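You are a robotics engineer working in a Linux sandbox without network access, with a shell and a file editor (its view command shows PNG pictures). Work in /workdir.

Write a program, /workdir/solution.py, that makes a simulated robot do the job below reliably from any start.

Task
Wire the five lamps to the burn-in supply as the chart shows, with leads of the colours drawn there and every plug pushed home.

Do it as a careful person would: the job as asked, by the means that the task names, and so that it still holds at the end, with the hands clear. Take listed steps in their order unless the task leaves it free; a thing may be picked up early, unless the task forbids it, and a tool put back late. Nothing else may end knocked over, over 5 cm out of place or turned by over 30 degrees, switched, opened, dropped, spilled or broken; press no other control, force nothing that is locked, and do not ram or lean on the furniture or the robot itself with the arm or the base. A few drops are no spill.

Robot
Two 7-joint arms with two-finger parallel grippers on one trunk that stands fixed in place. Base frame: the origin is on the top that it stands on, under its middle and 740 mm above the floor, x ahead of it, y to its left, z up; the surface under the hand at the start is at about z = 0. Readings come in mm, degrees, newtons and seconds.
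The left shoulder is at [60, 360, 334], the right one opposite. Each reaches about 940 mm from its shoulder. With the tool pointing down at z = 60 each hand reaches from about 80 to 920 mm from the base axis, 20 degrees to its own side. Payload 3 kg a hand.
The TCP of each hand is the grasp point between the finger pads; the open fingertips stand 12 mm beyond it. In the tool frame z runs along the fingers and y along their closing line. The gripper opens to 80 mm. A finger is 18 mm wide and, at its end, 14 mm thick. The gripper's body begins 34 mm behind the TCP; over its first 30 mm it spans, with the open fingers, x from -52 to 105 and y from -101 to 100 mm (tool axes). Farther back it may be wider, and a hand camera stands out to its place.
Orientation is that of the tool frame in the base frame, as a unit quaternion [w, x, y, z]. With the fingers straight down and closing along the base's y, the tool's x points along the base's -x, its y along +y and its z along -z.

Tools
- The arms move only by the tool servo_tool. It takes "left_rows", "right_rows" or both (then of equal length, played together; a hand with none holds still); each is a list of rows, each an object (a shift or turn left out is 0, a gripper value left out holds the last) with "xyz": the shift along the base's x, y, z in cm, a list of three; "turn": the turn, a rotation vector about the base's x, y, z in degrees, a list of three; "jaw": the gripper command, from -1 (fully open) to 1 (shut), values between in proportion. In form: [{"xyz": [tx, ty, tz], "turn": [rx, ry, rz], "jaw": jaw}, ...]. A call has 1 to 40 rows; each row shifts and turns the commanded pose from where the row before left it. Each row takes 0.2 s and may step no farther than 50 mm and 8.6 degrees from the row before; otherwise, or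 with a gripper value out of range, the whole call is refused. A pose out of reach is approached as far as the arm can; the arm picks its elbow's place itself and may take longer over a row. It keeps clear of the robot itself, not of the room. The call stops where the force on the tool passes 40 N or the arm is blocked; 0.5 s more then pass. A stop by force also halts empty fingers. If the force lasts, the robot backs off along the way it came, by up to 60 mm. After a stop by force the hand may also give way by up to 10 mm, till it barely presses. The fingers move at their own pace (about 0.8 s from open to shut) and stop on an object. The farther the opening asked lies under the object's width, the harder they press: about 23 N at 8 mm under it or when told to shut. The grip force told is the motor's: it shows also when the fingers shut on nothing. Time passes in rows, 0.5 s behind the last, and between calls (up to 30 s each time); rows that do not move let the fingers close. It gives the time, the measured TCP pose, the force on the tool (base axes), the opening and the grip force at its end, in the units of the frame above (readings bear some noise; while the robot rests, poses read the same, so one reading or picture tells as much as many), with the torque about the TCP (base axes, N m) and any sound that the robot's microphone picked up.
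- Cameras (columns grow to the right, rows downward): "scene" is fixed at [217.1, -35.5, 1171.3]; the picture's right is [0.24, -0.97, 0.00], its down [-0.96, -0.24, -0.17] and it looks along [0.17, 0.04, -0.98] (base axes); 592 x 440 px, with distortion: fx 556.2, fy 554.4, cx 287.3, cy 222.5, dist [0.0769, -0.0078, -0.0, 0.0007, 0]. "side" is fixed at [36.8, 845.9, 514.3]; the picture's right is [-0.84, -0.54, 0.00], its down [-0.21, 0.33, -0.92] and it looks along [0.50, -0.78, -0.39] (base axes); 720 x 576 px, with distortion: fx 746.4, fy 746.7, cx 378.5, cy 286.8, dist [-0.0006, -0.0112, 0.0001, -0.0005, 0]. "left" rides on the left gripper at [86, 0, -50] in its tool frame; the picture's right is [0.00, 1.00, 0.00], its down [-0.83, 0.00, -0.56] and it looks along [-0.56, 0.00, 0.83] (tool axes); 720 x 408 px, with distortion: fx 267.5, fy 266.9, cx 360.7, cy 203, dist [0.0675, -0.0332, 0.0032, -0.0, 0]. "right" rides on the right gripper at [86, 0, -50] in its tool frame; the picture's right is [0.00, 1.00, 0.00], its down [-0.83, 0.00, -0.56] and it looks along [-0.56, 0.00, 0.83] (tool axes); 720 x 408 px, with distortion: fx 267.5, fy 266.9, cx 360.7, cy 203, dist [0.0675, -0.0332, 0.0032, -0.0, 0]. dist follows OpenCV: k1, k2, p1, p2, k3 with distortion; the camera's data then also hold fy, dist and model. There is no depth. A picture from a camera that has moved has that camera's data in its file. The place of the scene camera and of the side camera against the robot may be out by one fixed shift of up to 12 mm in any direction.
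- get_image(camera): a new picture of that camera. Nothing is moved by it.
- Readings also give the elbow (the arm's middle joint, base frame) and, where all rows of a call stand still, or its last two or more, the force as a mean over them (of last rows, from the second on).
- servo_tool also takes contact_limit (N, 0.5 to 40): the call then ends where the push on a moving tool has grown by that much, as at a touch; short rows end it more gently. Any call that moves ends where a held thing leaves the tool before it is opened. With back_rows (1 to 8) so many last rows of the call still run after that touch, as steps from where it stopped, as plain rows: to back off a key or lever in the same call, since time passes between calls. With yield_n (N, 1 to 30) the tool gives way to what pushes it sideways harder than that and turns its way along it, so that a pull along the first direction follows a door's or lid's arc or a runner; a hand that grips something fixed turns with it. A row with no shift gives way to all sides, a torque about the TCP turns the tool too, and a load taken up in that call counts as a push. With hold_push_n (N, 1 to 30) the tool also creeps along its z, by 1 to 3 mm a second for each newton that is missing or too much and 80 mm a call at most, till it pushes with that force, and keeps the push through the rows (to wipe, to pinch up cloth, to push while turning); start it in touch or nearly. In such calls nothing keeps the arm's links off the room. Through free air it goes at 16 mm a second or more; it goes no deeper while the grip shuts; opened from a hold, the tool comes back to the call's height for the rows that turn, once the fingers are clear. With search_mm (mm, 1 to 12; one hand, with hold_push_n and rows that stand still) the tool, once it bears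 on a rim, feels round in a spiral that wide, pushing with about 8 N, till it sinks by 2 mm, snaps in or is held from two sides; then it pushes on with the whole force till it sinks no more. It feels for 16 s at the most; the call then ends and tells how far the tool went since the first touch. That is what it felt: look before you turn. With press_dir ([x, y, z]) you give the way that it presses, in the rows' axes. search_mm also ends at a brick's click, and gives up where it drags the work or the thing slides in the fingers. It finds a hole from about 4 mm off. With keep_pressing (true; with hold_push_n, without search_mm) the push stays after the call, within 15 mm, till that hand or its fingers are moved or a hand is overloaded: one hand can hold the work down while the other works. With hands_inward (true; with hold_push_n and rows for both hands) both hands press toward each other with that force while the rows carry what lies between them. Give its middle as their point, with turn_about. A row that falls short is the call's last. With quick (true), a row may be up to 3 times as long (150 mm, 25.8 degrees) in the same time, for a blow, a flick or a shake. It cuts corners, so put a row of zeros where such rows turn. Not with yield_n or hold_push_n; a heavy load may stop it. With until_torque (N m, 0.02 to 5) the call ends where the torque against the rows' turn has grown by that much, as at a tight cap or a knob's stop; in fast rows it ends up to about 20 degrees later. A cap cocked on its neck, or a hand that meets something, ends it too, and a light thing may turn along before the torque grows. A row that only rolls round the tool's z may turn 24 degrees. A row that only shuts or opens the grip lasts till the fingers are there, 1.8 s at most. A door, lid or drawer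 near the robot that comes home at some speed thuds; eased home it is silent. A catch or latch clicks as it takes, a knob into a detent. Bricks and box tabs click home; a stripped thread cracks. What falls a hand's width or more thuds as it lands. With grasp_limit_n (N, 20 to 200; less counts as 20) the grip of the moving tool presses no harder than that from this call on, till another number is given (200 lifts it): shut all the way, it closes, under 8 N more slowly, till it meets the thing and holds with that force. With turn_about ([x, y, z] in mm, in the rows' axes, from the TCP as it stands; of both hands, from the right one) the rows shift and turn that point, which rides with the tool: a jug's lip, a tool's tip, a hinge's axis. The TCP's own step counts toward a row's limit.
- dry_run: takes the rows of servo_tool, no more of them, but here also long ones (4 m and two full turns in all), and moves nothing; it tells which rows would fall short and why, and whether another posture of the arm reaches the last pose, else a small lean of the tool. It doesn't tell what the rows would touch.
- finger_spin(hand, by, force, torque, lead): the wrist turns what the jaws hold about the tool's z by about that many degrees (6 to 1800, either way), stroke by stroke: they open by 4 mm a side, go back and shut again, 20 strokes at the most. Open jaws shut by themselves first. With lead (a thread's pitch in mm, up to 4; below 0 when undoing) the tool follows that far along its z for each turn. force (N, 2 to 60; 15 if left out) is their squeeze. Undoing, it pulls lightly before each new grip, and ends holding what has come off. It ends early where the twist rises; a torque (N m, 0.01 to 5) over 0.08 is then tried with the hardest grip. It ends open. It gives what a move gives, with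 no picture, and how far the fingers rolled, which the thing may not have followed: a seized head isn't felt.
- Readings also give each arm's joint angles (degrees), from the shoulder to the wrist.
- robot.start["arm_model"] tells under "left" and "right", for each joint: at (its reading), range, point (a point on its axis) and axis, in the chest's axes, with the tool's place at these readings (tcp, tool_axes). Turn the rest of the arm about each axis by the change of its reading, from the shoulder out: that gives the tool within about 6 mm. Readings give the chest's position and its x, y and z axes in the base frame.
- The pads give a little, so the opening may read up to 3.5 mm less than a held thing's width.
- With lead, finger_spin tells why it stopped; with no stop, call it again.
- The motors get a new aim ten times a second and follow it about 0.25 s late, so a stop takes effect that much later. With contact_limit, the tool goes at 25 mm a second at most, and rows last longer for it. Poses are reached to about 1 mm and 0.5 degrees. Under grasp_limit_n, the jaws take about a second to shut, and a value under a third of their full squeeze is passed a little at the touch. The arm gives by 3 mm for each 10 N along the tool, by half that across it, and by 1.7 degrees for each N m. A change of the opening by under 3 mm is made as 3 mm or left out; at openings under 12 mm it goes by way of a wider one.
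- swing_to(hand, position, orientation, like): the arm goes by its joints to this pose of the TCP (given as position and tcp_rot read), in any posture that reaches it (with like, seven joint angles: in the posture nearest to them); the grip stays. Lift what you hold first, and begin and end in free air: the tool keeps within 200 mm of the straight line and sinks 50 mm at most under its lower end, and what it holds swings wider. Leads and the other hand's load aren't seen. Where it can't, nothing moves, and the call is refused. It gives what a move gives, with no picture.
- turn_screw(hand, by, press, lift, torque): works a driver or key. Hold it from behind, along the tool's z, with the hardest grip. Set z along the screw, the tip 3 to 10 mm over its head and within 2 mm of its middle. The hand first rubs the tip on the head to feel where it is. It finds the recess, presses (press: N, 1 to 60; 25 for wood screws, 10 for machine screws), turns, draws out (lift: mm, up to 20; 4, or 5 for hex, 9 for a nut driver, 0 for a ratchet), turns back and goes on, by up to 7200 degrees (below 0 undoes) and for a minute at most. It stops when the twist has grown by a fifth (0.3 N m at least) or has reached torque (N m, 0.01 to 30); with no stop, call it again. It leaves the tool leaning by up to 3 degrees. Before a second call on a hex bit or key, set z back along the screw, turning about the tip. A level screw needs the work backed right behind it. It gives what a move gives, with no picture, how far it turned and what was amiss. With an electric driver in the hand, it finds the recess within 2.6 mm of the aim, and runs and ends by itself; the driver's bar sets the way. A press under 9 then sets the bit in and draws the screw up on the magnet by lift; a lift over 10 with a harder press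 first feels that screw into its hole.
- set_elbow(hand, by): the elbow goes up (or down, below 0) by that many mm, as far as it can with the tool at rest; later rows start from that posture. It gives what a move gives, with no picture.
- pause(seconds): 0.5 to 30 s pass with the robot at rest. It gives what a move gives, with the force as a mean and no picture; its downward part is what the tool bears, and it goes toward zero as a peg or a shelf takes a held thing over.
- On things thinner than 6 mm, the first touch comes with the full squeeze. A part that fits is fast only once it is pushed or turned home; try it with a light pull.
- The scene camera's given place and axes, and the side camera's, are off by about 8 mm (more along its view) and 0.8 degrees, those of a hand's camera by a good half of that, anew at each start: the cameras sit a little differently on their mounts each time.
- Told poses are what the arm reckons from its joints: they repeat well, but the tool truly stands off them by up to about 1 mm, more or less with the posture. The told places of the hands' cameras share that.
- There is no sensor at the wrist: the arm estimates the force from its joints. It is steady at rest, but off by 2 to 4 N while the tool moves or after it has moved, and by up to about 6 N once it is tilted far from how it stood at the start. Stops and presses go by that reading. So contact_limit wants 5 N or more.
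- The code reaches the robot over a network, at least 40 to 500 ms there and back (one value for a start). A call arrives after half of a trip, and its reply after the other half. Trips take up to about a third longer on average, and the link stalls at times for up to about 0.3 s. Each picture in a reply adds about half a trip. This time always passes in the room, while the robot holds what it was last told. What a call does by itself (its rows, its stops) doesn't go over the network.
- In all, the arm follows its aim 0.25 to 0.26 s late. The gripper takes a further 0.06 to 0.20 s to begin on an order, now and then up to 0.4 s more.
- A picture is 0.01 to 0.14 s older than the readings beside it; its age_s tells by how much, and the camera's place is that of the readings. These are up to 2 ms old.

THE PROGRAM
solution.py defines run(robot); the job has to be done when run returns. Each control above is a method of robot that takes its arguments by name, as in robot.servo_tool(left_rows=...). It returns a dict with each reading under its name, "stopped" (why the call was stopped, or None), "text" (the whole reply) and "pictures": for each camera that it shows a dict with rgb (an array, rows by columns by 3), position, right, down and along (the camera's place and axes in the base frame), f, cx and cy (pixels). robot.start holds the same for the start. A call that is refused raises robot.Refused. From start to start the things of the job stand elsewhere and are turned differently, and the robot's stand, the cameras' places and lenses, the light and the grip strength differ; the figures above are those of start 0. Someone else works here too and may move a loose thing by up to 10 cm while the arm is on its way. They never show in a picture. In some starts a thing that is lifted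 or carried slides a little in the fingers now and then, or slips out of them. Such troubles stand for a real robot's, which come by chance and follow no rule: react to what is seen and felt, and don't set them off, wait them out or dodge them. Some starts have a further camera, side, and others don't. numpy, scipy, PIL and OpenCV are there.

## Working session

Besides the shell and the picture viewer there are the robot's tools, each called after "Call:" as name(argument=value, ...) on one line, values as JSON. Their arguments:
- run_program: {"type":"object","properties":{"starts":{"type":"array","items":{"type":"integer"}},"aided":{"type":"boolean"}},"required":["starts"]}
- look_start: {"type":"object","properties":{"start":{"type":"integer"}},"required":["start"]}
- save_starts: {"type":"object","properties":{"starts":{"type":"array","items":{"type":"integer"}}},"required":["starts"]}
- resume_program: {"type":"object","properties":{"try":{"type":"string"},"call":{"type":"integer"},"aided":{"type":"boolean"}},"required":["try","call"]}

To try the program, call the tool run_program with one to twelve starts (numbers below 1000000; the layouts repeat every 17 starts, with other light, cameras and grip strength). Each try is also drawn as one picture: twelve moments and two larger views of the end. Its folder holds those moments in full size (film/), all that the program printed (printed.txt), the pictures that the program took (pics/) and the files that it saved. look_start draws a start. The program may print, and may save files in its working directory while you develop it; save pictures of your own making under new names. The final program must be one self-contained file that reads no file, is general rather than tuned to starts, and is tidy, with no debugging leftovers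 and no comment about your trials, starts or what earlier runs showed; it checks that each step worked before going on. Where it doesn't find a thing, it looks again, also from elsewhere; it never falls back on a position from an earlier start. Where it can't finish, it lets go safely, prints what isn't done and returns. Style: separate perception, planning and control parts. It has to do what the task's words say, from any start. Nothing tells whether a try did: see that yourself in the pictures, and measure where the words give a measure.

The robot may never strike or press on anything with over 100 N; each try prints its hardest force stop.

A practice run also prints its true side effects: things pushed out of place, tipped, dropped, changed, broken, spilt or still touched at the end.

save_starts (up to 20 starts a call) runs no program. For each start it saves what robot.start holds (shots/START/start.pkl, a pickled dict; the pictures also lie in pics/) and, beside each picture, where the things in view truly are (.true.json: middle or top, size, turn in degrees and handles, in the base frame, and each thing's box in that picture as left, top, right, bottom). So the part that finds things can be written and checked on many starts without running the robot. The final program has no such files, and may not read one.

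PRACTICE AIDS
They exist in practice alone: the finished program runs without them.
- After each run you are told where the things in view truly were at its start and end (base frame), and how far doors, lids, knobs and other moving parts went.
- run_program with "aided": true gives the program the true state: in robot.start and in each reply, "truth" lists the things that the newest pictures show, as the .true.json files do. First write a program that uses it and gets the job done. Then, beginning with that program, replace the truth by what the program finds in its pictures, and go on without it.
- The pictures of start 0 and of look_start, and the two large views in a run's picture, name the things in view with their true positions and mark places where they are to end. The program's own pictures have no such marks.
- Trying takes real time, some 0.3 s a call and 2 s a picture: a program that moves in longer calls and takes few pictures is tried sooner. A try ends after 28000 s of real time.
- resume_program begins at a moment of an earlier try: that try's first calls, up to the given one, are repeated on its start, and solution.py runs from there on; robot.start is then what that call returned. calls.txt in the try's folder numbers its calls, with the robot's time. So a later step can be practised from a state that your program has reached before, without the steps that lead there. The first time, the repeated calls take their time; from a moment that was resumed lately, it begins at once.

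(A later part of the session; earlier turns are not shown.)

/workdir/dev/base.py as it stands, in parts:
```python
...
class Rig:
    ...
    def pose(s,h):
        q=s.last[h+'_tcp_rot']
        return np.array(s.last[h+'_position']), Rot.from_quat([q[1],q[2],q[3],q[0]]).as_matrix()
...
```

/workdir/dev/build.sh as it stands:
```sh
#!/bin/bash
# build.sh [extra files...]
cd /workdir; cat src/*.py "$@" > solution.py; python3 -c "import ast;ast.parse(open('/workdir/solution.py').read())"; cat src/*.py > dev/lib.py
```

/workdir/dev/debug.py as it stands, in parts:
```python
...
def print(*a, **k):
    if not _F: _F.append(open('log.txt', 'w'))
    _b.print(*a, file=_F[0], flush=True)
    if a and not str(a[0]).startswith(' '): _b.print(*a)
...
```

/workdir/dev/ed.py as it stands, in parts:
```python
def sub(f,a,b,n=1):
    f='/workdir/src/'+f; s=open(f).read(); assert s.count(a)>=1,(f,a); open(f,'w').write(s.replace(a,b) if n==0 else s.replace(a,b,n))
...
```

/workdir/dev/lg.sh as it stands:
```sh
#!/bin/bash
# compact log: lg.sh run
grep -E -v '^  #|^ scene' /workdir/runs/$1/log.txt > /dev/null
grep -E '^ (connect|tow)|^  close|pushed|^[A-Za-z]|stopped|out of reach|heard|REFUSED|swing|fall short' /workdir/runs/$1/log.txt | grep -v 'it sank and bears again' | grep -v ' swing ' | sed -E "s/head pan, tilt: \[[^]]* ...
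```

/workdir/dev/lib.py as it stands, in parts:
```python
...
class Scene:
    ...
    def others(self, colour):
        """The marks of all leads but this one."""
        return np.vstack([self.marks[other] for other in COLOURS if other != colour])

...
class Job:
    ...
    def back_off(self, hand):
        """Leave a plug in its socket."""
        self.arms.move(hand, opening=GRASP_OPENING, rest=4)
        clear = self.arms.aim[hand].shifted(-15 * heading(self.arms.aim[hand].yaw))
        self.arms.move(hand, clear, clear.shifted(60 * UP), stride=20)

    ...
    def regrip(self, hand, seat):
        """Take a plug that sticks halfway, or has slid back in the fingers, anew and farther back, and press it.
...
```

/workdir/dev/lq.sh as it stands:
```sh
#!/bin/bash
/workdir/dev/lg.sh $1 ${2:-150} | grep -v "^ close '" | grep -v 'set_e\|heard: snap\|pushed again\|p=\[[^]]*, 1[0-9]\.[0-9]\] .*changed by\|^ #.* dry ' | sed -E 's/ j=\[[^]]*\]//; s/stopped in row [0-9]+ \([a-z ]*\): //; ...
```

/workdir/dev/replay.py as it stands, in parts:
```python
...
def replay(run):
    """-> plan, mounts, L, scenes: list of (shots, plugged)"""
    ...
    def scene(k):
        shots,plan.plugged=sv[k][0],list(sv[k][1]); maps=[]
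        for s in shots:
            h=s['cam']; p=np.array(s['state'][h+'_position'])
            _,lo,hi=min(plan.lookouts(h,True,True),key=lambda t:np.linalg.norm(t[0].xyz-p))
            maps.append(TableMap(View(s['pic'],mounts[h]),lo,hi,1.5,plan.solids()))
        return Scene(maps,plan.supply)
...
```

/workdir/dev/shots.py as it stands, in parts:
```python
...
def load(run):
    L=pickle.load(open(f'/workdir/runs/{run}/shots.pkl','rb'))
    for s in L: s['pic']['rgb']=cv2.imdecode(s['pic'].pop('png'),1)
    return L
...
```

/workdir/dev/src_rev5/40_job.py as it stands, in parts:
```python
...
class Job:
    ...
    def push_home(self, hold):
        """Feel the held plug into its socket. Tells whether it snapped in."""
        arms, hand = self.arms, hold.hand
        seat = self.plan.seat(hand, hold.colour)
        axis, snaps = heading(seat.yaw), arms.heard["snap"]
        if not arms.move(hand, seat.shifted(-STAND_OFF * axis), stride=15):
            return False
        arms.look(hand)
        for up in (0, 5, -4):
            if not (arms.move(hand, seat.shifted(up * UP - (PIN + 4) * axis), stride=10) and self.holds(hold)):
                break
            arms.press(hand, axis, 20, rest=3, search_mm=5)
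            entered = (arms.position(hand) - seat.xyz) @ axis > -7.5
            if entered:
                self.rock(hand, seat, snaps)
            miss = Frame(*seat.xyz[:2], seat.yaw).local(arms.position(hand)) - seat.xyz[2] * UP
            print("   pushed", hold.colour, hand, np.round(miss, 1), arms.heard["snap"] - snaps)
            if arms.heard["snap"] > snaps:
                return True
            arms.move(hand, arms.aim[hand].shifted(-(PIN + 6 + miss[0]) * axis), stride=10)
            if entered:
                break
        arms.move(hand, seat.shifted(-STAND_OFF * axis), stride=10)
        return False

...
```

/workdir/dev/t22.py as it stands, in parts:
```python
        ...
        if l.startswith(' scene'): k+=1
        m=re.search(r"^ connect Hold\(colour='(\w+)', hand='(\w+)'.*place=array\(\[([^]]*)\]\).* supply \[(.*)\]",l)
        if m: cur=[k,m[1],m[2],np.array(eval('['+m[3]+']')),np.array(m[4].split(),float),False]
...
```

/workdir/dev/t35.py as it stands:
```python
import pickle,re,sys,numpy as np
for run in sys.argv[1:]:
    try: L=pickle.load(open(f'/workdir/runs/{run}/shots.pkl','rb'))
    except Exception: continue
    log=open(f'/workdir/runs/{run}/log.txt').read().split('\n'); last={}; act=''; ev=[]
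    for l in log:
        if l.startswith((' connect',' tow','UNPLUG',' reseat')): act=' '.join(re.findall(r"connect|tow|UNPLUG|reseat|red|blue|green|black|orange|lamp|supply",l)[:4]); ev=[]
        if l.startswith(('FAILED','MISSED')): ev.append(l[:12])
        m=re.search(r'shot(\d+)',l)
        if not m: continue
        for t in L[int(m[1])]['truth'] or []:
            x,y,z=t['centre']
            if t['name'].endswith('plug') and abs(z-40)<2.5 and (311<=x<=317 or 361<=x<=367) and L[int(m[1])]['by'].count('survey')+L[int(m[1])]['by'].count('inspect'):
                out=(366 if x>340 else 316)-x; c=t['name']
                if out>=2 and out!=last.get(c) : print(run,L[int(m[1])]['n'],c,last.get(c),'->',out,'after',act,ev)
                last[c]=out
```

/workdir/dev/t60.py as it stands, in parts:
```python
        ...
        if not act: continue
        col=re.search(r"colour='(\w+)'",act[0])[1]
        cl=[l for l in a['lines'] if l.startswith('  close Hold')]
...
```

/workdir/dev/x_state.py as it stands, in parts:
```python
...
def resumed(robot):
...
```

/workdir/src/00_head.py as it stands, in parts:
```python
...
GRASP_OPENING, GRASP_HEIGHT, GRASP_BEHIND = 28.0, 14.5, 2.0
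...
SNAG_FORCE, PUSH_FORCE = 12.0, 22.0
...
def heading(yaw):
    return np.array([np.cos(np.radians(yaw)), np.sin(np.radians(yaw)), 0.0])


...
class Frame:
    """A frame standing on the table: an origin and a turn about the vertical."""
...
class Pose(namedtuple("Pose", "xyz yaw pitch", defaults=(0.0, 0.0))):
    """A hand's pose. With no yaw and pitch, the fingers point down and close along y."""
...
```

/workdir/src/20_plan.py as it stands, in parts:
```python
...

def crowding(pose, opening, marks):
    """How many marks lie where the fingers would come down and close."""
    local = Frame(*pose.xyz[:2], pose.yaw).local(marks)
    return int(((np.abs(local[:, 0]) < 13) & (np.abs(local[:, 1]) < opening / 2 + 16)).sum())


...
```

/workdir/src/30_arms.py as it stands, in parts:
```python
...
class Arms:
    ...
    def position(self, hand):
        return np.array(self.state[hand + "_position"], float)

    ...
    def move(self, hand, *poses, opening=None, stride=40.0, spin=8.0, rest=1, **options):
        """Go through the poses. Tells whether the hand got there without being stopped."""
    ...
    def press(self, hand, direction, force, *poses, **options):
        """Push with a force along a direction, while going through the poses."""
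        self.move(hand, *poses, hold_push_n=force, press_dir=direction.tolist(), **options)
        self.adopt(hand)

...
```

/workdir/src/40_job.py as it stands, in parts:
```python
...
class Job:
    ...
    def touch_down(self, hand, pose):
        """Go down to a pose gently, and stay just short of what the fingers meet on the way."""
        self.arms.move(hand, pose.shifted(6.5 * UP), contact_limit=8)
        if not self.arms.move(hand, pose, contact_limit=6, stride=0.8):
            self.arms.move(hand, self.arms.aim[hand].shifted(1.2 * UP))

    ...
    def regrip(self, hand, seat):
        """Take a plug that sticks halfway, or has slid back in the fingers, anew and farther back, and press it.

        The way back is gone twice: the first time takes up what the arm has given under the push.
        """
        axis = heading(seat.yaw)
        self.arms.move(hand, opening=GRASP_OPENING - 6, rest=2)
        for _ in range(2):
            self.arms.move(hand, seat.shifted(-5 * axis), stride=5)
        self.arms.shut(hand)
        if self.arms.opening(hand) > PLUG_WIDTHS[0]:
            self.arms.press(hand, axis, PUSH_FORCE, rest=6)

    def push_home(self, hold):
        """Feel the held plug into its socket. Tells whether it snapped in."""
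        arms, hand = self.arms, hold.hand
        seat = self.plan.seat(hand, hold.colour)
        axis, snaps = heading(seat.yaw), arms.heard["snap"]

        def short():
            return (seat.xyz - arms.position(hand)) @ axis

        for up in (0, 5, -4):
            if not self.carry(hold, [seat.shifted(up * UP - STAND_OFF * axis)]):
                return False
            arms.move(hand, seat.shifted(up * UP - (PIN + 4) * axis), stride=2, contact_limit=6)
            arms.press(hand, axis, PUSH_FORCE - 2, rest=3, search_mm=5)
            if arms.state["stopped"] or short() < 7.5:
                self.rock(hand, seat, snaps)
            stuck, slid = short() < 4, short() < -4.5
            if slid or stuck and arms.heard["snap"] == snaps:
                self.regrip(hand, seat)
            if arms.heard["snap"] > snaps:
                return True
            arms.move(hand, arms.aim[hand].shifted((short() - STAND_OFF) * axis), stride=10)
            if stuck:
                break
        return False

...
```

View /workdir/runs/042_start146/film.png

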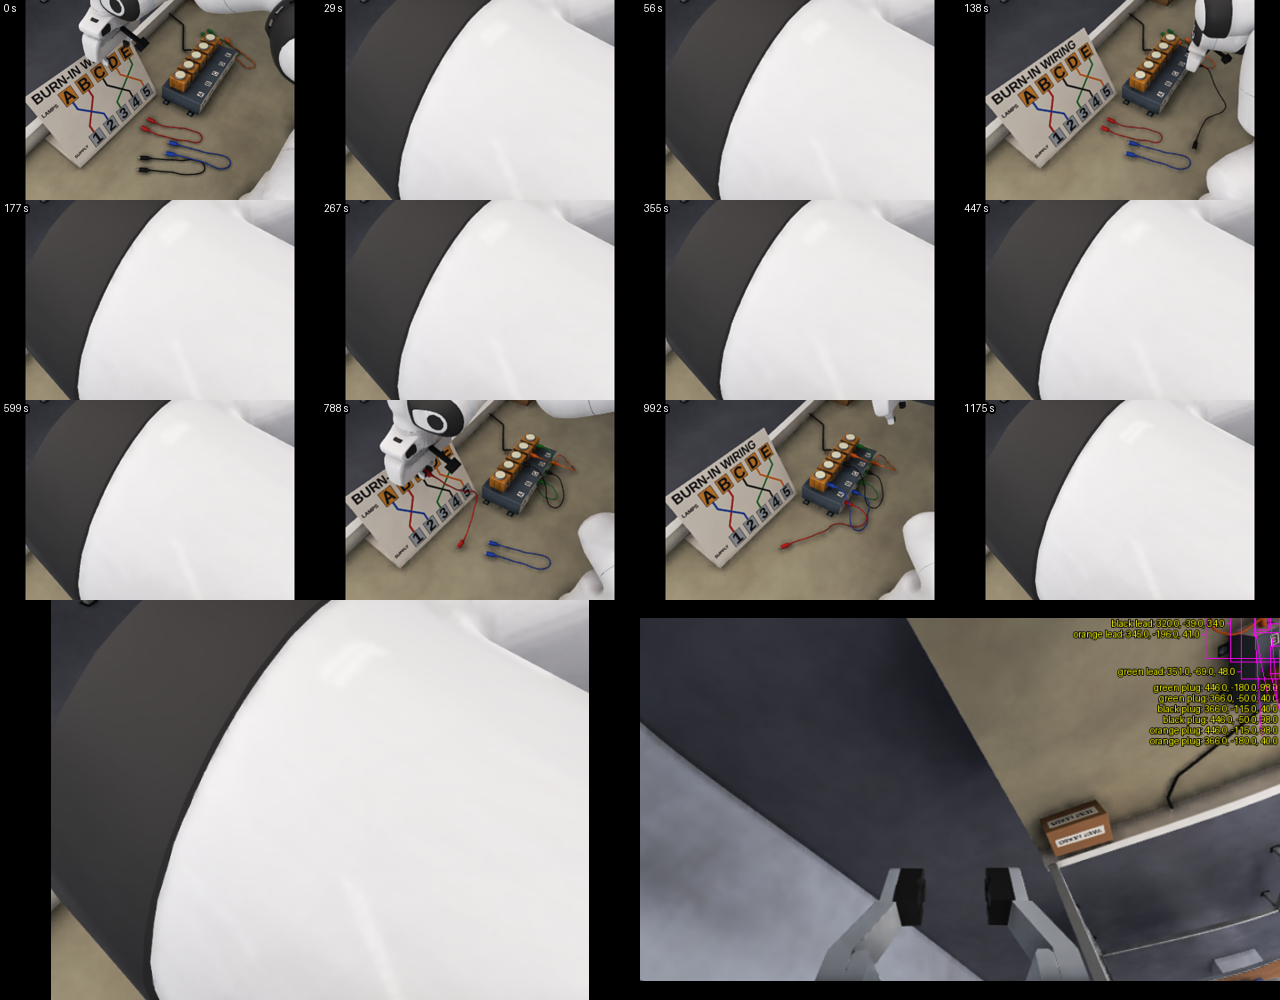

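```bash
cd /workdir; grep -n -B9 -A3 "pushed red left \[-1" runs/042_start146/log.txt | cut -c1-330; grep -h "pushed" runs/04[2]_*/log.txt runs/037_*/log.txt | awk '{gsub(/[\[\]]/," "); print $4, $6}' | sort -n | awk '{a[int($1+10.5)-10]++} END{for(k in a) print k,a[k]}' | sort -n; cd dev; python3 t35.py $(cd ../runs; ls -d 033_* 035_*)
```

```text
234-  #201 servo l t=748 p=[521.2, 247.4, 21.5] F=[-1.7, 0.6, 0.8] w=28.1 j=[-24, 32, 30, 136, -46, 21, 49]
235-  #202 servo l t=751 p=[521.8, 247.1, 16.0] F=[-2.8, 1.4, -0.1] w=28.1 j=[-23, 33, 29, 136, -47, 21, 49]
236-  #203 servo l t=753 p=[521.8, 247.0, 16.0] F=[-3.0, 1.2, 0.2] w=13.0 j=[-23, 33, 29, 136, -47, 21, 49]
237-  #204 servo l t=788 p=[567.8, 374.2, 361.4] F=[-1.3, 2.0, -0.2] w=13.0 j=[-47, -11, 43, 124, 8, 65, -8]
238-  #205 set_e l t=789 p=[567.9, 374.2, 361.6] F=[-1.3, 2.0, -0.1] w=13.0 j=[-47, -11, 43, 124, 8, 65, -8] left hand out of reach, approached as far as the arm can: row 1
239-  #206 servo l t=808 p=[338.7, 79.6, 109.5] F=[-0.7, 0.1, -0.5] w=13.0 j=[-58, -9, 108, 156, 22, 22, 29]
240-  #207 servo l t=811 p=[338.9, 79.6, 49.5] F=[-1.2, 0.2, -1.1] w=13.0 j=[-82, -22, 138, 152, 52, 18, 7]
241-  #208 servo l t=813 p=[350.2, 79.8, 49.3] F=[-3.1, -0.3, 0.1] w=13.0 j=[-83, -23, 138, 150, 52, 19, 6]
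242-  #209 servo l t=821 p=[364.1, 80.2, 49.5] F=[4.9, 0.2, -2.5] w=13.0 j=[-83, -25, 136, 148, 51, 22, 5] the left tool went since the first touch: [6.0, 0.4, 1.0] heard: snap stopped in row 3 (left hand): it sank and bears again, or is held from two sides; the commanded pose is now the measured one
243:   pushed red left [-1. -0.  2.] 1
244-  #210 servo l t=823 p=[364.2, 80.2, 49.5] F=[-2.6, 1.3, -0.1] w=27.8 j=[-83, -25, 136, 148, 50, 22, 5]
245-  #211 servo l t=825 p=[346.5, 80.7, 109.3] F=[-3.2, 1.7, -2.4] w=27.8 j=[-59, -12, 108, 154, 27, 25, 24]
246-  #212 servo l t=828 p=[318.7, -50.3, 380.0] F=[-2.4, 0.9, -0.9] w=80.0 j=[-16, -6, 63, 113, 23, 89, 43]
-25 1
-19 1
-8 1
-6 1
-4 4
-3 3
-2 3
-1 6
0 33
1 75
2 67
3 46
4 6
035_start100 206 green plug 0.0 -> 2.0 after tow green ['MISSED green']
```

```bash
cd /workdir/dev; cat mkres.py; cat x_go.py; python3 mkres.py 042_start146:211; cat x_state.py | cut -c1-400; cd ..; dev/build.sh dev/x_state.py dev/x_go.py dev/debug.py
```

```text
# mkres.py RUN:CALL ... -> x_state.py : resumed(robot) gives a Job as it stood at that call
from replay import *; import sys
out={}
for a in sys.argv[1:]:
    run,call=a.split(':'); call=int(call); plan,m,L,scene,n=replay(run)
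    v=View([s for s in L if 'study_chart' in s['by']][-1]['pic']); ch=find_chart(v); pl=[]; clock=None
    for l in open(f'/workdir/runs/{run}/log.txt'):
        k=re.match(r'  #(\d+)',l)
        if k and int(k[1])>call: break
        t=re.search(r' t=(\d+)',l)
        if t: clock=int(t[1])
        if l.startswith('   pushed ') and l.strip().endswith(' 1'):
            c=l.split()[1]; pl.append((c,'lamp' if (c,'supply') in pl else 'supply'))
    f=lambda F:(float(F.origin[0]),float(F.origin[1]),float(F.yaw))
    out[clock]=({h:m[h].tolist() for h in HANDS},{h:f(plan.supplies[h]) for h in HANDS},f(ch),plan.wiring,pl)
open('x_state.py','w').write(f'''

_STATES = {out!r}
def resumed(robot):
    mounts, sups, chart, wiring, plugged = _STATES[min(_STATES, key=lambda t: abs(t - robot.start["clock"]))]
    job = Job(robot)
    job.arms.mounts = {{h: np.array(m) for h, m in mounts.items()}}
    job.plan = Planner({{h: Frame(*s) for h, s in sups.items()}}, Frame(*chart), wiring)
    job.plan.plugged = list(plugged)
    job.last_hand = min(HANDS, key=lambda h: abs(job.arms.position(h)[1]))
    return job
''')
print(list(out))


_job = Job
def run(robot):
    job = resumed(robot); job.study = lambda: None
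    if 1195 < robot.start["clock"] < 1210: job.plan.plugged.remove(("green", "supply")); job.plan.plugged.remove(("black", "lamp"))
    try:
        job.work()
    except (GiveUp, robot.Refused) as trouble:
        print(f"Not done: {trouble}.", job.plan.undone())
    job.withdraw()
[825]


_STATES = {825: ({'left': [0.9105854433201721, 7.446044485013825, 2.8148246836635327, -0.501232801940711, 0.25322838482726534, -0.167666489306278], 'right': [3.7275575241614085, 0.2399878909830754, -15.546153740577616, -0.3536297702114112, 0.08180833404472379, 0.3889950938114715]}, {'left': (380.9215921284198, -49.77145440835268, -0.06945530911004331), 'right': (379.164034185261, -50.0903287654391
def resumed(robot):
    mounts, sups, chart, wiring, plugged = _STATES[min(_STATES, key=lambda t: abs(t - robot.start["clock"]))]
    job = Job(robot)
    job.arms.mounts = {h: np.array(m) for h, m in mounts.items()}
    job.plan = Planner({h: Frame(*s) for h, s in sups.items()}, Frame(*chart), wiring)
    job.plan.plugged = list(plugged)
    job.last_hand = min(HANDS, key=lambda h: abs(job.arms.position(h)[1]))
    return job
```

Call:
resume_program(try="042_start146", call=211, aided=true)

```text
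start 146: the program ran to its end; ended at 1183 s after 115 calls; force stops 0; side effects: none; picture: runs/043_start146/film.png
truly, at the start (base frame, mm): red lead middle [407.0, 241.0, 3.0]; red plug middle [520.0, 290.0, 7.0], turned -87.0 degrees; red plug middle [522.0, 246.0, 7.0], turned -87.0 degrees; blue lead middle [280.0, 275.0, 4.0]; blue plug middle [387.0, 329.0, 7.0], turned -70.0 degrees; blue plug middle [400.0, 288.0, 7.0], turned -74.0 degrees; green lead middle [463.0, -309.0, 3.0]; green plug middle [582.0, -328.0, 7.0], turned -110.0 degrees; green plug middle [567.0, -370.0, 7.0], turned -110.0 degrees; black lead middle [340.0, 352.0, 3.0]; black plug middle [433.0, 428.0, 7.0], turned -61.0 degrees; black plug middle [455.0, 390.0, 7.0], turned -61.0 degrees; orange lead middle [374.0, -275.0, 4.0]; orange plug middle [491.0, -314.0, 7.0], turned -128.0 degrees; orange plug middle [464.0, -348.0, 7.0], turned -128.0 degrees; wiring chart middle [692.0, 317.0, 133.0], turned -96.0 degrees
truly, at the end (base frame, mm): red lead middle [347.0, 94.0, 39.0]; red plug middle [446.0, 15.0, 98.0], turned 90.0 degrees; red plug middle [364.0, 80.0, 41.0], turned -91.0 degrees; blue lead middle [326.0, 87.0, 30.0]; blue plug middle [366.0, 15.0, 40.0], turned -90.0 degrees; blue plug middle [446.0, 80.0, 98.0], turned 90.0 degrees; green lead middle [351.0, -70.0, 48.0]; green plug middle [446.0, -180.0, 98.0], turned 163.0 degrees; green plug middle [366.0, -50.0, 40.0], turned -90.0 degrees; black lead middle [320.0, -38.0, 34.0]; black plug middle [366.0, -115.0, 40.0], turned -90.0 degrees; black plug middle [446.0, -50.0, 98.0], turned 90.0 degrees; orange lead middle [345.0, -196.0, 41.0]; orange plug middle [446.0, -115.0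, 98.0], turned 89.0 degrees; orange plug middle [366.0, -180.0, 40.0], turned 73.0 degrees
inspect 0
done in 3 clock 1178
real time 216 cpu 5
```

```bash
cd /workdir/dev; python3 - <<'EOF'
import pickle
L=pickle.load(open('/workdir/runs/043_start146/shots.pkl','rb'))
for s in L:
    print(s['n'],s['by'][-30:],[(t['centre'],{k:v for k,v in t.items() if k not in('centre','name','box','size')}) for t in s['truth'] or [] if t['name']=='red plug' and 30<t['centre'][2]<50])
EOF
```

```text
2 step/survey/view_from [([364.0, 81.0, 41.0], {'yaw': -91.0, 'tilt': 87, 'foot_top_z': [33.0, 49.0]})]
4 step/survey/view_from [([364.0, 81.0, 41.0], {'yaw': -91.0, 'tilt': 87, 'foot_top_z': [33.0, 49.0]})]
7 step/survey/view_from [([364.0, 81.0, 41.0], {'yaw': -91.0, 'tilt': 87, 'foot_top_z': [33.0, 49.0]})]
11 take/aim_at/close_look [([364.0, 81.0, 41.0], {'yaw': -91.0, 'tilt': 87, 'foot_top_z': [33.0, 49.0]})]
25 step/survey/view_from [([364.0, 81.0, 41.0], {'yaw': -91.0, 'tilt': 87, 'foot_top_z': [33.0, 49.0]})]
27 step/survey/view_from [([364.0, 81.0, 41.0], {'yaw': -91.0, 'tilt': 87, 'foot_top_z': [33.0, 49.0]})]
30 step/survey/view_from [([364.0, 81.0, 41.0], {'yaw': -91.0, 'tilt': 87, 'foot_top_z': [33.0, 49.0]})]
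34 take/aim_at/close_look [([364.0, 81.0, 41.0], {'yaw': -91.0, 'tilt': 87, 'foot_top_z': [33.0, 49.0]})]
46 step/survey/view_from [([364.0, 81.0, 41.0], {'yaw': -91.0, 'tilt': 87, 'foot_top_z': [33.0, 49.0]})]
48 step/survey/view_from [([364.0, 81.0, 41.0], {'yaw': -91.0, 'tilt': 87, 'foot_top_z': [33.0, 49.0]})]
51 step/survey/view_from [([364.0, 81.0, 41.0], {'yaw': -91.0, 'tilt': 87, 'foot_top_z': [33.0, 49.0]})]
55 take/aim_at/close_look [([364.0, 81.0, 41.0], {'yaw': -91.0, 'tilt': 87, 'foot_top_z': [33.0, 49.0]})]
67 confirm/inspect/view_from [([364.0, 80.0, 41.0], {'yaw': -91.0, 'tilt': 88, 'foot_top_z': [33.0, 49.0]})]
```

```bash
cd /workdir/dev; python3 mkres.py 042_start146:209; cat > x_t.py <<'EOF'

def run(robot):
    job = resumed(robot); arms = job.arms; hand = "left"
    seat = job.plan.seat(hand, "red", row="supply"); axis = heading(seat.yaw)
    def tell(s):
        r = robot.get_image(camera=hand)
        print(s, arms.position(hand), arms.state["left_contact_force"], [(t['centre'], t['tilt']) for t in r['truth'] if t['name'] == 'red plug' and t['centre'][2] > 30])
    tell("start")
    arms.press(hand, axis, PUSH_FORCE, rest=6)
    tell("pressed")
    arms.move(hand, opening=GRASP_OPENING - 6, rest=2)
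    tell("opened")
    job.regrip(hand, seat)
    tell("regripped")
    job.back_off(hand)
    tell("left")
EOF
cd ..; dev/build.sh dev/x_state.py dev/x_t.py dev/debug.py
```

```text
[821]
```

Call:
resume_program(try="042_start146", call=209, aided=true)

```text
start 146: the program ran to its end; ended at 838 s after 14 calls; force stops 0; side effects: none; picture: runs/044_start146/film.png
truly, at the start (base frame, mm): red lead middle [407.0, 241.0, 3.0]; red plug middle [520.0, 290.0, 7.0], turned -87.0 degrees; red plug middle [522.0, 246.0, 7.0], turned -87.0 degrees; blue lead middle [280.0, 275.0, 4.0]; blue plug middle [387.0, 329.0, 7.0], turned -70.0 degrees; blue plug middle [400.0, 288.0, 7.0], turned -74.0 degrees; green lead middle [463.0, -309.0, 3.0]; green plug middle [582.0, -328.0, 7.0], turned -110.0 degrees; green plug middle [567.0, -370.0, 7.0], turned -110.0 degrees; black lead middle [340.0, 352.0, 3.0]; black plug middle [433.0, 428.0, 7.0], turned -61.0 degrees; black plug middle [455.0, 390.0, 7.0], turned -61.0 degrees; orange lead middle [374.0, -275.0, 4.0]; orange plug middle [491.0, -314.0, 7.0], turned -128.0 degrees; orange plug middle [464.0, -348.0, 7.0], turned -128.0 degrees; wiring chart middle [692.0, 317.0, 133.0], turned -96.0 degrees
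truly, at the end (base frame, mm): red lead middle [362.0, 184.0, 13.0]; red plug middle [480.0, 350.0, 7.0], turned 147.0 degrees; red plug middle [366.0, 80.0, 40.0], turned -90.0 degrees; blue lead middle [280.0, 276.0, 3.0]; blue plug middle [386.0, 330.0, 7.0], turned -74.0 degrees; blue plug middle [400.0, 288.0, 7.0], turned -74.0 degrees; green lead middle [352.0, -68.0, 49.0]; green plug middle [446.0, -180.0, 98.0], turned 44.0 degrees; green plug middle [366.0, -50.0, 40.0], turned -90.0 degrees; black lead middle [317.0, -40.0, 35.0]; black plug middle [366.0, -115.0, 40.0], turned -90.0 degrees; black plug middle [446.0, -50.0, 98.0], turned 90.0 degrees; orange lead middle [345.0, -196.0, 41.0]; orange plug middle [446.0, -115.0, 98.0], turned 90.0 degrees; orange plug middle [366.0, -180.0, 40.0], turned 73.0 degrees; wiring chart middle [692.0, 317.0, 133.0], turned -96.0 degrees
start [363.8  80.1  49.5] [4.9, 0.2, -2.5] [([364.0, 81.0, 41.0], 87)]
pressed [365.8  80.2  49.4] [-21.5, 2.1, 4.9] [([365.0, 80.0, 41.0], 88)]
opened [365.7  80.2  49.4] [-4.2, 1.1, 1.2] [([365.0, 80.0, 41.0], 88)]
REGRIP
regripped [359.8  79.7  46.9] [-21.6, 0.3, 3.7] [([366.0, 80.0, 40.0], 89)]
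left [351.7  80.3 107.3] [-1.5, 1.0, -0.5] [([366.0, 80.0, 40.0], 89)]
real time 13 cpu 1
```

```bash
cd /workdir; for r in 042_start145 042_start147; do echo == $r; grep -n -B4 -A3 -i "passed\|40 N\|overload\|force on the tool pass" runs/$r/log.txt | grep -v STOPPED | cut -c1-300 | head -40; done; dev/lq.sh 042_start147 170 | grep -v STOPPED
```

```text
== 042_start145
273-  #232 image left shot49
274-  close Hold(colour='red', hand='left', pose=Pose(xyz=array([363.8, 134.2,  13. ]), yaw=-24.52343011855391, pitch=0.0), opening=28.0, cost=1.2791636, place=array([363.8, 134.2,   2. ]), yaw=335.47656988144615, plug=None, ahead=0.0)
275-  #233 servo l t=881 p=[363.9, 134.3, 29.7] F=[1.3, 1.6, 1.2] w=28.2 j=[-83, -29, 134, 151, 70, 22, -38]
276-  #234 servo l t=882 p=[363.9, 134.5, 14.5] F=[0.7, 1.9, 1.6] w=28.2 j=[-86, -32, 137, 149, 75, 22, -41]
278:  #235 servo l t=884 p=[363.9, 134.1, 12.8] F=[0.7, 1.1, 0.7] w=28.2 j=[-86, -33, 138, 149, 75, 22, -42] stops so far: 1, the hardest at 40 N stopped in row 7 (left hand): the force on the tool passed its limit at 40 N (the readings are from after the stop); the commanded pose is now the measure
279:  #236 servo l t=885 p=[363.7, 134.3, 13.7] F=[0.3, 0.7, 1.1] w=28.2 j=[-86, -32, 138, 149, 75, 22, -42] stops so far: 1, the hardest at 40 N
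280:  #237 servo l t=887 p=[363.6, 134.3, 13.6] F=[-0.7, 1.3, 0.3] w=2.1 j=[-86, -32, 138, 149, 76, 22, -42] stops so far: 1, the hardest at 40 N
281-  #238 dry every row is in reach
282- landing Pose(xyz=array([390.5, 216.5,  14. ]), yaw=-60.00000000000001, pitch=0.0)
283:  #239 servo l t=924 p=[269.3, 426.5, 378.5] F=[1.6, 0.7, 0.9] w=2.0 j=[-17, -67, 0, 161, 0, 85, -77] stops so far: 1, the hardest at 40 N
284:  #240 set_e l t=924 p=[269.3, 426.5, 378.6] F=[1.8, 0.6, 0.9] w=2.0 j=[-17, -67, 0, 161, 0, 85, -77] left hand out of reach, approached as far as the arm can: row 1 stops so far: 1, the hardest at 40 N
285:  #241 servo l t=940 p=[390.1, 217.2, 101.7] F=[-0.4, 1.5, 0.4] w=2.1 j=[-5, -1, 29, 163, 2, 17, -38] stops so far: 1, the hardest at 40 N
286:  #242 servo l t=942 p=[389.9, 216.3, 101.6] F=[0.3, 0.8, 1.5] w=80.0 j=[-5, -1, 29, 163, 2, 17, -38] stops so far: 1, the hardest at 40 N
287:  #243 servo l t=944 p=[389.5, 216.7, 162.3] F=[-1.3, 1.5, -1.0] w=80.0 j=[-4, -15, 30, 163, 15, 31, -47] stops so far: 1, the hardest at 40 N
288:  #244 servo l t=946 p=[389.3, 217.2, 340.0] F=[2.0, 0.2, -0.4] w=80.0 j=[0, -37, 21, 150, 14, 66, -49] stops so far: 1, the hardest at 40 N
289-  #245 dry every row is in reach
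290:  #246 servo l t=952 p=[390.2, 217.2, 339.7] F=[-0.6, -0.2, 1.1] w=80.0 j=[0, -37, 21, 150, 14, 65, -48] stops so far: 1, the hardest at 40 N
291:  #247 servo l t=956 p=[269.3, -151.5, 380.7] F=[0.3, 1.5, 1.6] w=80.0 j=[5, 11, 60, 104, 13, 82, 61] stops so far: 1, the hardest at 40 N
292-  #248 image left shot50
293:  #249 servo l t=961 p=[378.8, 198.2, 380.6] F=[1.6, 1.0, 1.7] w=80.0 j=[0, -34, 30, 140, -2, 79, -65] stops so far: 1, the hardest at 40 N
294-  #250 image left shot51
295:  #251 swing l t=965 p=[170.8, 769.4, 560.2] F=[-1.3, 1.0, -0.8] w=80.0 j=[-72, -22, -2, 108, -1, 94, -44] stops so far: 1, the hardest at 40 N
296:  #252 servo r t=969 p=[379.7, -500.9, 380.3] F=[-1.5, -1.4, 2.1] w=79.8 j=[-32, -44, 15, 152, -10, 63, -107] stops so far: 1, the hardest at 40 N
297-  #253 image right shot52
298:  #254 swing r t=972 p=[169.9, -769.7, 559.9] F=[-1.0, -0.7, 2.1] w=79.8 j=[-72, -22, -2, 108, -1, 94, -44] stops so far: 1, the hardest at 40 N
299- scene [('blue', 181.0, 162.0, 89, 0.91, 36), ('red', 397.0, 184.0, -44, 0.89, 32)]
300-  #255 dry every row is in reach
301- connect Hold(colour='red', hand='left', pose=Pose(xyz=array([395.5, 185.2,  14.5]), yaw=-44.23415894808141, pitch=0.0), opening=28.0, cost=0.4363542661678901, place=array([396.9, 183.8,   7. ]), yaw=-44.234158948081415, plug=Plug(colour='red', xyz=array([396.9, 183.8,   7. ]), yaw=-44.234158948
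302:  #256 servo l t=979 p=[394.6, 186.0, 110.9] F=[0.7, 0.6, 0.4] w=80.0 j=[-53, -2, 82, 160, 6, 20, -21] stops so far: 1, the hardest at 40 N
303-  #257 image left shot53
304-  close Hold(colour='red', hand='left', pose=Pose(xyz=array([396.8, 184.4,  14.5]), yaw=-44.46351153207611, pitch=0.0), opening=28.0, cost=0.26020786769283255, place=array([398.2, 183. ,   7. ]), yaw=-44.4635115320761, plug=Plug(colour='red', xyz=array([398.2, 183. ,   7. ]), yaw=-44.46351153207
305:  #258 servo l t=981 p=[396.2, 184.8, 32.8] F=[0.9, 2.0, 0.8] w=28.4 j=[-16, 22, 32, 153, -54, 14, 23] stops so far: 1, the hardest at 40 N
306:  #259 servo l t=983 p=[395.3, 185.4, 22.0] F=[-0.6, 0.0, 0.8] w=28.4 j=[-13, 24, 28, 152, -58, 13, 26] stops so far: 1, the hardest at 40 N
307:  #260 servo l t=985 p=[395.5, 185.1, 15.7] F=[1.2, 0.2, 0.6] w=28.4 j=[-12, 25, 26, 151, -60, 12, 28] stops so far: 1, the hardest at 40 N
308:  #261 servo l t=988 p=[395.5, 185.1, 15.6] F=[1.1, 0.2, 0.8] w=13.3 j=[-12, 25, 26, 151, -60, 12, 28] stops so far: 1, the hardest at 40 N
309:  #262 servo l t=1022 p=[436.1, 307.0, 361.7] F=[0.6, 1.6, 2.2] w=13.3 j=[-36, -40, 38, 144, 25, 72, -14] stops so far: 1, the hardest at 40 N
310:  #263 set_e l t=1023 p=[436.0, 307.2, 361.6] F=[0.1, 0.7, 0.2] w=13.3 j=[-11, -32, 17, 145, 10, 67, -1] left hand out of reach, approached as far as the arm can: row 1 stops so far: 1, the hardest at 40 N
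311:  #264 servo l t=1042 p=[287.1, -19.9, 109.0] F=[-0.1, 3.1, 1.0] w=13.2 j=[8, 13, 48, 148, -22, 25, 74] stops so far: 1, the hardest at 40 N
312:  #265 servo l t=1045 p=[286.6, -20.4, 48.8] F=[-1.2, 0.6, -0.3] w=13.2 j=[20, 23, 32, 145, -39, 19, 86] stops so far: 1, the hardest at 40 N
313:  #266 servo l t=1047 p=[299.3, -20.5, 48.7] F=[-1.2, 2.1, 0.5] w=13.2 j=[19, 24, 32, 144, -38, 20, 85] stops so far: 1, the hardest at 40 N
== 042_start147
83-  #72 image right shot21
84-  close Hold(colour='red', hand='right', pose=Pose(xyz=array([ 222.2, -110.3,   14.9]), yaw=108.65945042687089, pitch=18.0), opening=28.0, cost=2.1121602, place=array([ 221. , -106.6,    2. ]), yaw=468.6594504268709, plug=None, ahead=0.0)
85-  #73 servo r t=259 p=[222.2, -110.6, 32.8] F=[-1.2, -0.3, -0.5] w=27.6 j=[-40, -32, 122, 161, 49, 26, -75]
86-  #74 servo r t=261 p=[221.6, -110.9, 17.4] F=[-0.7, -0.6, 0.0] w=27.6 j=[-45, -34, 128, 160, 52, 24, -77]
88:  #75 servo r t=263 p=[221.1, -110.7, 14.6] F=[0.6, -2.0, -1.3] w=27.6 j=[-46, -34, 129, 159, 53, 24, -78] stops so far: 1, the hardest at 40 N stopped in row 7 (right hand): the force on the tool passed its limit at 40 N (the readings are from after the stop); the commanded pose is now the measu
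89:  #76 servo r t=264 p=[221.3, -111.0, 15.2] F=[0.1, -1.7, -1.0] w=27.6 j=[-46, -34, 129, 159, 53, 24, -77] stops so far: 1, the hardest at 40 N
90:  #77 servo r t=266 p=[221.3, -111.0, 15.1] F=[0.1, -1.6, -1.0] w=3.2 j=[-46, -34, 129, 159, 53, 24, -77] stops so far: 1, the hardest at 40 N
91-  #78 dry every row is in reach
92- landing Pose(xyz=array([ 550. , -443. ,   15.9]), yaw=90.0, pitch=18.0)
93:  #79 servo r t=304 p=[550.2, -182.7, 390.0] F=[-0.9, -0.2, -0.6] w=3.2 j=[-24, -4, 48, 112, -14, 78, -62] stops so far: 1, the hardest at 40 N
94:  #80 set_e r t=304 p=[550.1, -182.6, 390.1] F=[-0.9, -0.2, -0.8] w=3.2 j=[-24, -4, 48, 112, -14, 78, -62] right hand out of reach, approached as far as the arm can: row 1 stops so far: 1, the hardest at 40 N
96:  #81 servo r t=320 p=[555.3, -409.2, 122.6] F=[-3.4, 6.2, -1.0] w=3.2 j=[-37, 16, 33, 135, -45, 39, -57] stops so far: 1, the hardest at 40 N stopped in row 11 (right hand): the force on the tool changed by as much as was asked; the commanded pose now lies on the row's line, as far along as the 
97-FAILED lay red
98-PUTBACK red stopped in row 11 (right hand): the force on the tool changed by as much as was asked; the commanded pose now lies on the row's line, as far along as the tool got
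99:  #82 servo r t=356 p=[222.3, -114.1, 393.1] F=[-0.2, -0.3, 0.2] w=3.2 j=[9, -58, 42, 144, 17, 90, -76] stops so far: 1, the hardest at 40 N
100:  #83 set_e r t=358 p=[222.0, -113.7, 392.5] F=[-0.4, 0.3, 0.1] w=3.2 j=[58, -40, 6, 145, -9, 88, -45] right hand out of reach, approached as far as the arm can: row 1 stops so far: 1, the hardest at 40 N
101:  #84 servo r t=370 p=[222.2, -110.2, 102.0] F=[0.0, -0.6, -0.6] w=3.2 j=[50, -6, 11, 166, -22, 34, -28] stops so far: 1, the hardest at 40 N
102:  #85 servo r t=372 p=[222.1, -110.2, 102.1] F=[0.1, -0.6, -0.5] w=80.0 j=[50, -6, 11, 166, -22, 34, -28] stops so far: 1, the hardest at 40 N
103:  #86 servo r t=374 p=[221.8, -110.3, 162.0] F=[0.4, -0.1, -0.5] w=80.0 j=[53, -18, 10, 166, -13, 46, -36] stops so far: 1, the hardest at 40 N
104:  #87 servo r t=376 p=[221.9, -109.3, 339.1] F=[0.1, -1.5, -0.9] w=80.0 j=[59, -48, -2, 159, -1, 69, -50] stops so far: 1, the hardest at 40 N
105-  #88 dry right hand would fall short: row 22 (row 22: joint 4 at its end (1 is at the shoulder); short by 0.0 mm and 4.0 degrees; another posture of the arm reaches the last pose)
106:  #89 servo r t=380 p=[270.2, -47.9, 378.8] F=[-1.0, -0.4, -1.6] w=80.0 j=[36, -22, 9, 133, 20, 88, 40] stops so far: 1, the hardest at 40 N
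107-  #90 image right shot22
108:  #91 servo r t=385 p=[379.6, -398.5, 378.9] F=[-0.1, -0.7, 0.5] w=80.0 j=[30, -46, -20, 150, -34, 82, -67] stops so far: 1, the hardest at 40 N
109-  #92 image right shot23
110:  #93 swing r t=389 p=[170.0, -770.4, 559.8] F=[-0.3, -0.2, 0.1] w=80.0 j=[-72, -22, -2, 108, -1, 94, -44] stops so far: 1, the hardest at 40 N
111:  #94 servo l t=394 p=[379.9, 300.7, 380.3] F=[0.5, 1.8, 1.3] w=80.0 j=[-18, -47, 32, 148, 3, 75, -86] stops so far: 1, the hardest at 40 N
112-  #95 image left shot24
113:  #96 swing l t=397 p=[170.2, 770.1, 559.5] F=[0.2, -1.0, 0.1] w=80.0 j=[-72, -22, -2, 108, -1, 94, -44] stops so far: 1, the hardest at 40 N
114- scene [('red', 204.0, -62.0, -15, 0.86, 67), ('green', 421.0, -289.0, -32, 0.86, 8), ('red', 229.0, -118.0, -94, 0.86, 67), ('green', 420.0, -334.0, -26, 0.86, 32), ('blue', 204.0, -187.0, -80, 0.85, 64), ('orange', 483.0, -354.0, -32, 0.85, 67), ('orange', 458.0, -390.0, -32, 0.83, 67), ('blac
115-  #97 dry every row is in reach
116- connect Hold(colour='red', hand='left', pose=Pose(xyz=array([202.1, -61.6,  14.5]), yaw=-14.918057576119466, pitch=0.0), opening=28.0, cost=0.5422339657773967, place=array([204.1, -62.2,   7. ]), yaw=-14.91805757611948, plug=Plug(colour='red', xyz=array([204.1, -62.2,   7. ]), yaw=-14.918057576
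117:  #98 servo l t=406 p=[202.7, -62.3, 110.4] F=[-0.3, 0.9, -0.8] w=80.0 j=[-27, -40, 105, 143, 62, 45, 14] stops so far: 1, the hardest at 40 N
118-  #99 image left shot25
119-  close Hold(colour='red', hand='left', pose=Pose(xyz=array([204.1, -59.4,  14.5]), yaw=-16.716427827946475, pitch=0.0), opening=28.0, cost=0.31864023792007146, place=array([206., -60.,   7.]), yaw=-16.71642782794649, plug=Plug(colour='red', xyz=array([206., -60.,   7.]), yaw=-16.71642782794649,
120:  #100 servo l t=409 p=[204.5, -60.4, 32.4] F=[-0.3, -0.8, 0.8] w=27.6 j=[-48, -38, 129, 140, 66, 31, 8] stops so far: 1, the hardest at 40 N
121:  #101 servo l t=411 p=[204.5, -60.0, 21.6] F=[0.7, 0.5, 2.1] w=27.6 j=[-50, -40, 131, 139, 68, 31, 7] stops so far: 1, the hardest at 40 N
122:  #102 servo l t=414 p=[203.8, -59.8, 14.8] F=[0.6, 0.8, 0.7] w=27.6 j=[-52, -40, 134, 139, 69, 30, 7] stops so far: 1, the hardest at 40 N
123:  #103 servo l t=416 p=[203.7, -59.9, 14.8] F=[0.6, 0.5, 0.7] w=13.2 j=[-52, -40, 134, 139, 69, 30, 7] stops so far: 1, the hardest at 40 N
124:  #104 servo l t=467 p=[494.1, 388.2, 359.5] F=[0.3, 0.4, -0.2] w=13.2 j=[-13, -21, 9, 137, 3, 64, -7] stops so far: 1, the hardest at 40 N
 tow 'blue', 'right', [164.7, 128.6, 13. ], yaw=203.7), cost=2.5, yaw=203.7, ahead=-115.0)
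MISSED blue
 connect 'blue', 'right', [277.5, 197.3, 14.5], yaw=11.3), cost=2.3, yaw=11.3) supply [ 208.9 -208.4 7. ]
 pushed blue right [ 0.6 2.2 -1.7] 1
 tow 'red', 'right', [ 223.1, -110.1, 14.9], yaw=109.8, pitch=18.0), cost=2.6, yaw=469.8, ahead=-49.0)
 #75 servo r t=263 p=[221.1, -110.7, 14.6] w=27.6 the force on the tool passed its limit at 40 N (the r
 #81 servo r t=320 p=[555.3, -409.2, 122.6] w=3.2 the force on the tool changed by as much as was asked
FAILED lay red
PUTBACK red the force on the tool changed by as much as was asked; the commanded pose now lies on the row's line, as far along as the tool
 connect 'red', 'left', [202.1, -61.6, 14.5], yaw=-14.9), cost=0.5, yaw=-14.9) supply [439. 388.6 7. ]
 pushed red left [ 0.2 -1. 0.1] 1
 connect 'red', 'left', [420. , 366.4, 14.5], yaw=69.1), cost=0.5, yaw=69.1) lamp None
 pushed red left [-0.2 -0.9 0.8] 1
 connect 'blue', 'left', [ 202.5, -184. , 14.5], yaw=-80.9), cost=1.2, yaw=-80.9) lamp None
 pushed blue left [-0.7 -0.8 -1.1] 1
 connect 'black', 'left', [445. , 275.5, 14.5], yaw=36.4), cost=0.8, yaw=36.4) supply [150.2 195.7 7. ]
 pushed black left [-0.3 -1. 1.4] 1
 connect 'orange', 'right', [ 481. , -352.9, 14.5], yaw=-32.2), cost=0.6, yaw=-32.2) supply [ 459.1 -474.2 7. ]
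 pushed orange right [1.7 0.4 0. ] 1
 connect 'orange', 'right', [ 423.9, -459.4, 14.5], yaw=-52.9), cost=0.6, yaw=-52.9) lamp None
 pushed orange right [2.5 0.6 0. ] 1
 connect 'green', 'right', [ 410.4, -368.9, 14.5], yaw=-37.6), cost=0.6, yaw=-37.6) supply [ 377.8 -377.5 7. ]
 pushed green right [2.2 0.3 1.1] 1
 connect 'green', 'right', [ 360.1, -347.4, 14.5], yaw=-61.1), cost=1.0, yaw=-61.1) lamp None
 pushed green right [2.2 0.7 0.3] 1
 tow 'black', 'right', [207.9, 147.4, 13. ], yaw=100.0), cost=1.7, yaw=100.0, ahead=73.0)
 tow 'black', 'right', [185.2, 14.1, 13. ], yaw=158.4), cost=1.8, yaw=158.4, ahead=73.0)
 #307 servo r t=1202 p=[357.4, -182.7, 109.8] w=2.8 the force on the tool changed by as much as was ask
FAILED lay black
PUTBACK black the force on the tool changed by as much as was asked; the commanded pose now lies on the row's line, as far along as the to
 connect 'black', 'left', [176.5, 30.1, 14.5], yaw=-124.8), opening=48.0, cost=2.2, yaw=-112.8) lamp None
 pushed black left [-1.8 -0.7 0.8] 1
inspect 0
done in 14 clock 1438
real time 821 cpu 50
```

```bash
cd /workdir/dev; cp -r ../src src_rev11; cat replay.py; python3 - <<'EOF'
exec(open('/workdir/dev/ed.py').read())
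sub('40_job.py','''            stuck, slid = short() < 4, short() < -4.5
            if slid or stuck and arms.heard["snap"] == snaps:
                self.regrip(hand, seat)
''','''            entered = short() < 4
            if entered:
                self.regrip(hand, seat)
''')
sub('40_job.py','''            if stuck:
                break''','''            if entered:
                break''')
sub('40_job.py','''        """Take a plug that sticks halfway, or has slid back in the fingers, anew and farther back, and press it.

''','''        """Take a plug that has entered its socket anew, and press it fully home: it may sit askew or have slid.

''')
sub('40_job.py','contact_limit=6, stride=0.8','contact_limit=6, stride=0.5')
sub('20_plan.py','''def crowding(pose, opening, marks):
    """How many marks lie where the fingers would come down and close."""
    local = Frame(*pose.xyz[:2], pose.yaw).local(marks)
    return int(((np.abs(local[:, 0]) < 13) & (np.abs(local[:, 1]) < opening / 2 + 16)).sum())
''','''def crowding(pose, opening, marks, beyond=16.0):
    """How many marks lie where the fingers would close, or so far beyond their inner faces."""
    local = Frame(*pose.xyz[:2], pose.yaw).local(marks)
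    return int(((np.abs(local[:, 0]) < 13) & (np.abs(local[:, 1]) < opening / 2 + beyond)).sum())
''')
EOF
./build.sh; cat > t61.py <<'EOF'
from replay import *; import sys
for a in sys.argv[1:]:
    run,_,ks=a.partition(':'); plan,m,L,scene,n=replay(run)
    log=open(f'/workdir/runs/{run}/log.txt').read().split(' scene ')[1:]
    for k in map(int,ks.split(',')):
        sc=scene(k); l=[x for x in log[k].split('\n') if x.startswith(' connect')][0]
        col=re.search(r"colour='(\w+)'",l)[1]; xyz=np.array(re.search(r'array\(\[([^]]*)',l)[1].split(','),float); yaw=float(re.search(r'yaw=([-0-9.]+)',l)[1]); op=float(re.search(r'opening=([-0-9.]+)',l)[1])
        print(run,k,col,[crowding(Pose(xyz,yaw),op,sc.others(col),b) for b in (0,3,6,16)])
EOF
python3 t61.py 042_start136:2 042_start141:9 042_start145:3 042_start147:1 037_start120:10 037_start121:4 037_start128:3,5 037_start134:6,8 035_start85:2 035_start87:4 042_start151:10 033_start76:0
```

```text
from lib import *; from shots import *; import re
np.set_printoptions(precision=1, suppress=True, legacy="1.25")
def replay(run):
    """-> plan, mounts, L, scenes: list of (shots, plugged)"""
    L=load(run); log=open(f'/workdir/runs/{run}/log.txt').read().split('\n')
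    v=View([s for s in L if 'study_chart' in s['by']][-1]['pic']); chart=find_chart(v); wiring=read_chart(v,chart)
    sup=find_supply(View([s for s in L if 'find_supply' in s['by']][-1]['pic'])); mounts={};sups={}
    for h in HANDS: mounts[h],sups[h]=calibrate([s['pic'] for s in L if 'calibrate' in s['by'] and s['cam']==h],sup)
    plan=Planner(sups,chart,wiring); sv=[];cur=[];pl=[]
    for l in log:
        m=re.search(r'shot(\d+)',l)
        if m and 'survey' in L[int(m[1])]['by']: cur.append(L[int(m[1])])
        if l.startswith(' scene'): sv.append((cur,list(pl))); cur=[]
        if l.startswith('   pushed ') and l.endswith(('snap',' 1')):
            c=l.split()[1]; pl.append((c,'lamp' if (c,'supply') in pl else 'supply'))
    def scene(k):
        shots,plan.plugged=sv[k][0],list(sv[k][1]); maps=[]
        for s in shots:
            h=s['cam']; p=np.array(s['state'][h+'_position'])
            _,lo,hi=min(plan.lookouts(h,True,True),key=lambda t:np.linalg.norm(t[0].xyz-p))
            maps.append(TableMap(View(s['pic'],mounts[h]),lo,hi,1.5,plan.solids()))
        return Scene(maps,plan.supply)
    return plan,mounts,L,scene,len(sv)
def fmt(h): return f"{h.colour} {h.hand} {h.pose.xyz} yaw {h.pose.yaw:.0f} p {h.pose.pitch} op {h.opening} cost {h.cost:.1f} ahead {h.ahead:.0f}"
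042_start136 2 blue [1, 11, 26, 54]
042_start141 9 black [0, 0, 0, 16]
042_start145 3 orange [0, 0, 10, 41]
042_start147 1 blue [5, 5, 5, 5]
037_start120 10 green [0, 11, 28, 38]
037_start121 4 green [18, 36, 47, 112]
037_start128 3 orange [0, 0, 4, 32]
037_start128 5 green [22, 32, 44, 76]
037_start134 6 orange [0, 0, 0, 0]
037_start134 8 green [14, 21, 28, 47]
035_start85 2 blue [1, 12, 24, 52]
035_start87 4 green [14, 23, 38, 87]
042_start151 10 green [37, 43, 43, 43]
033_start76 0 red [7, 7, 7, 7]
```

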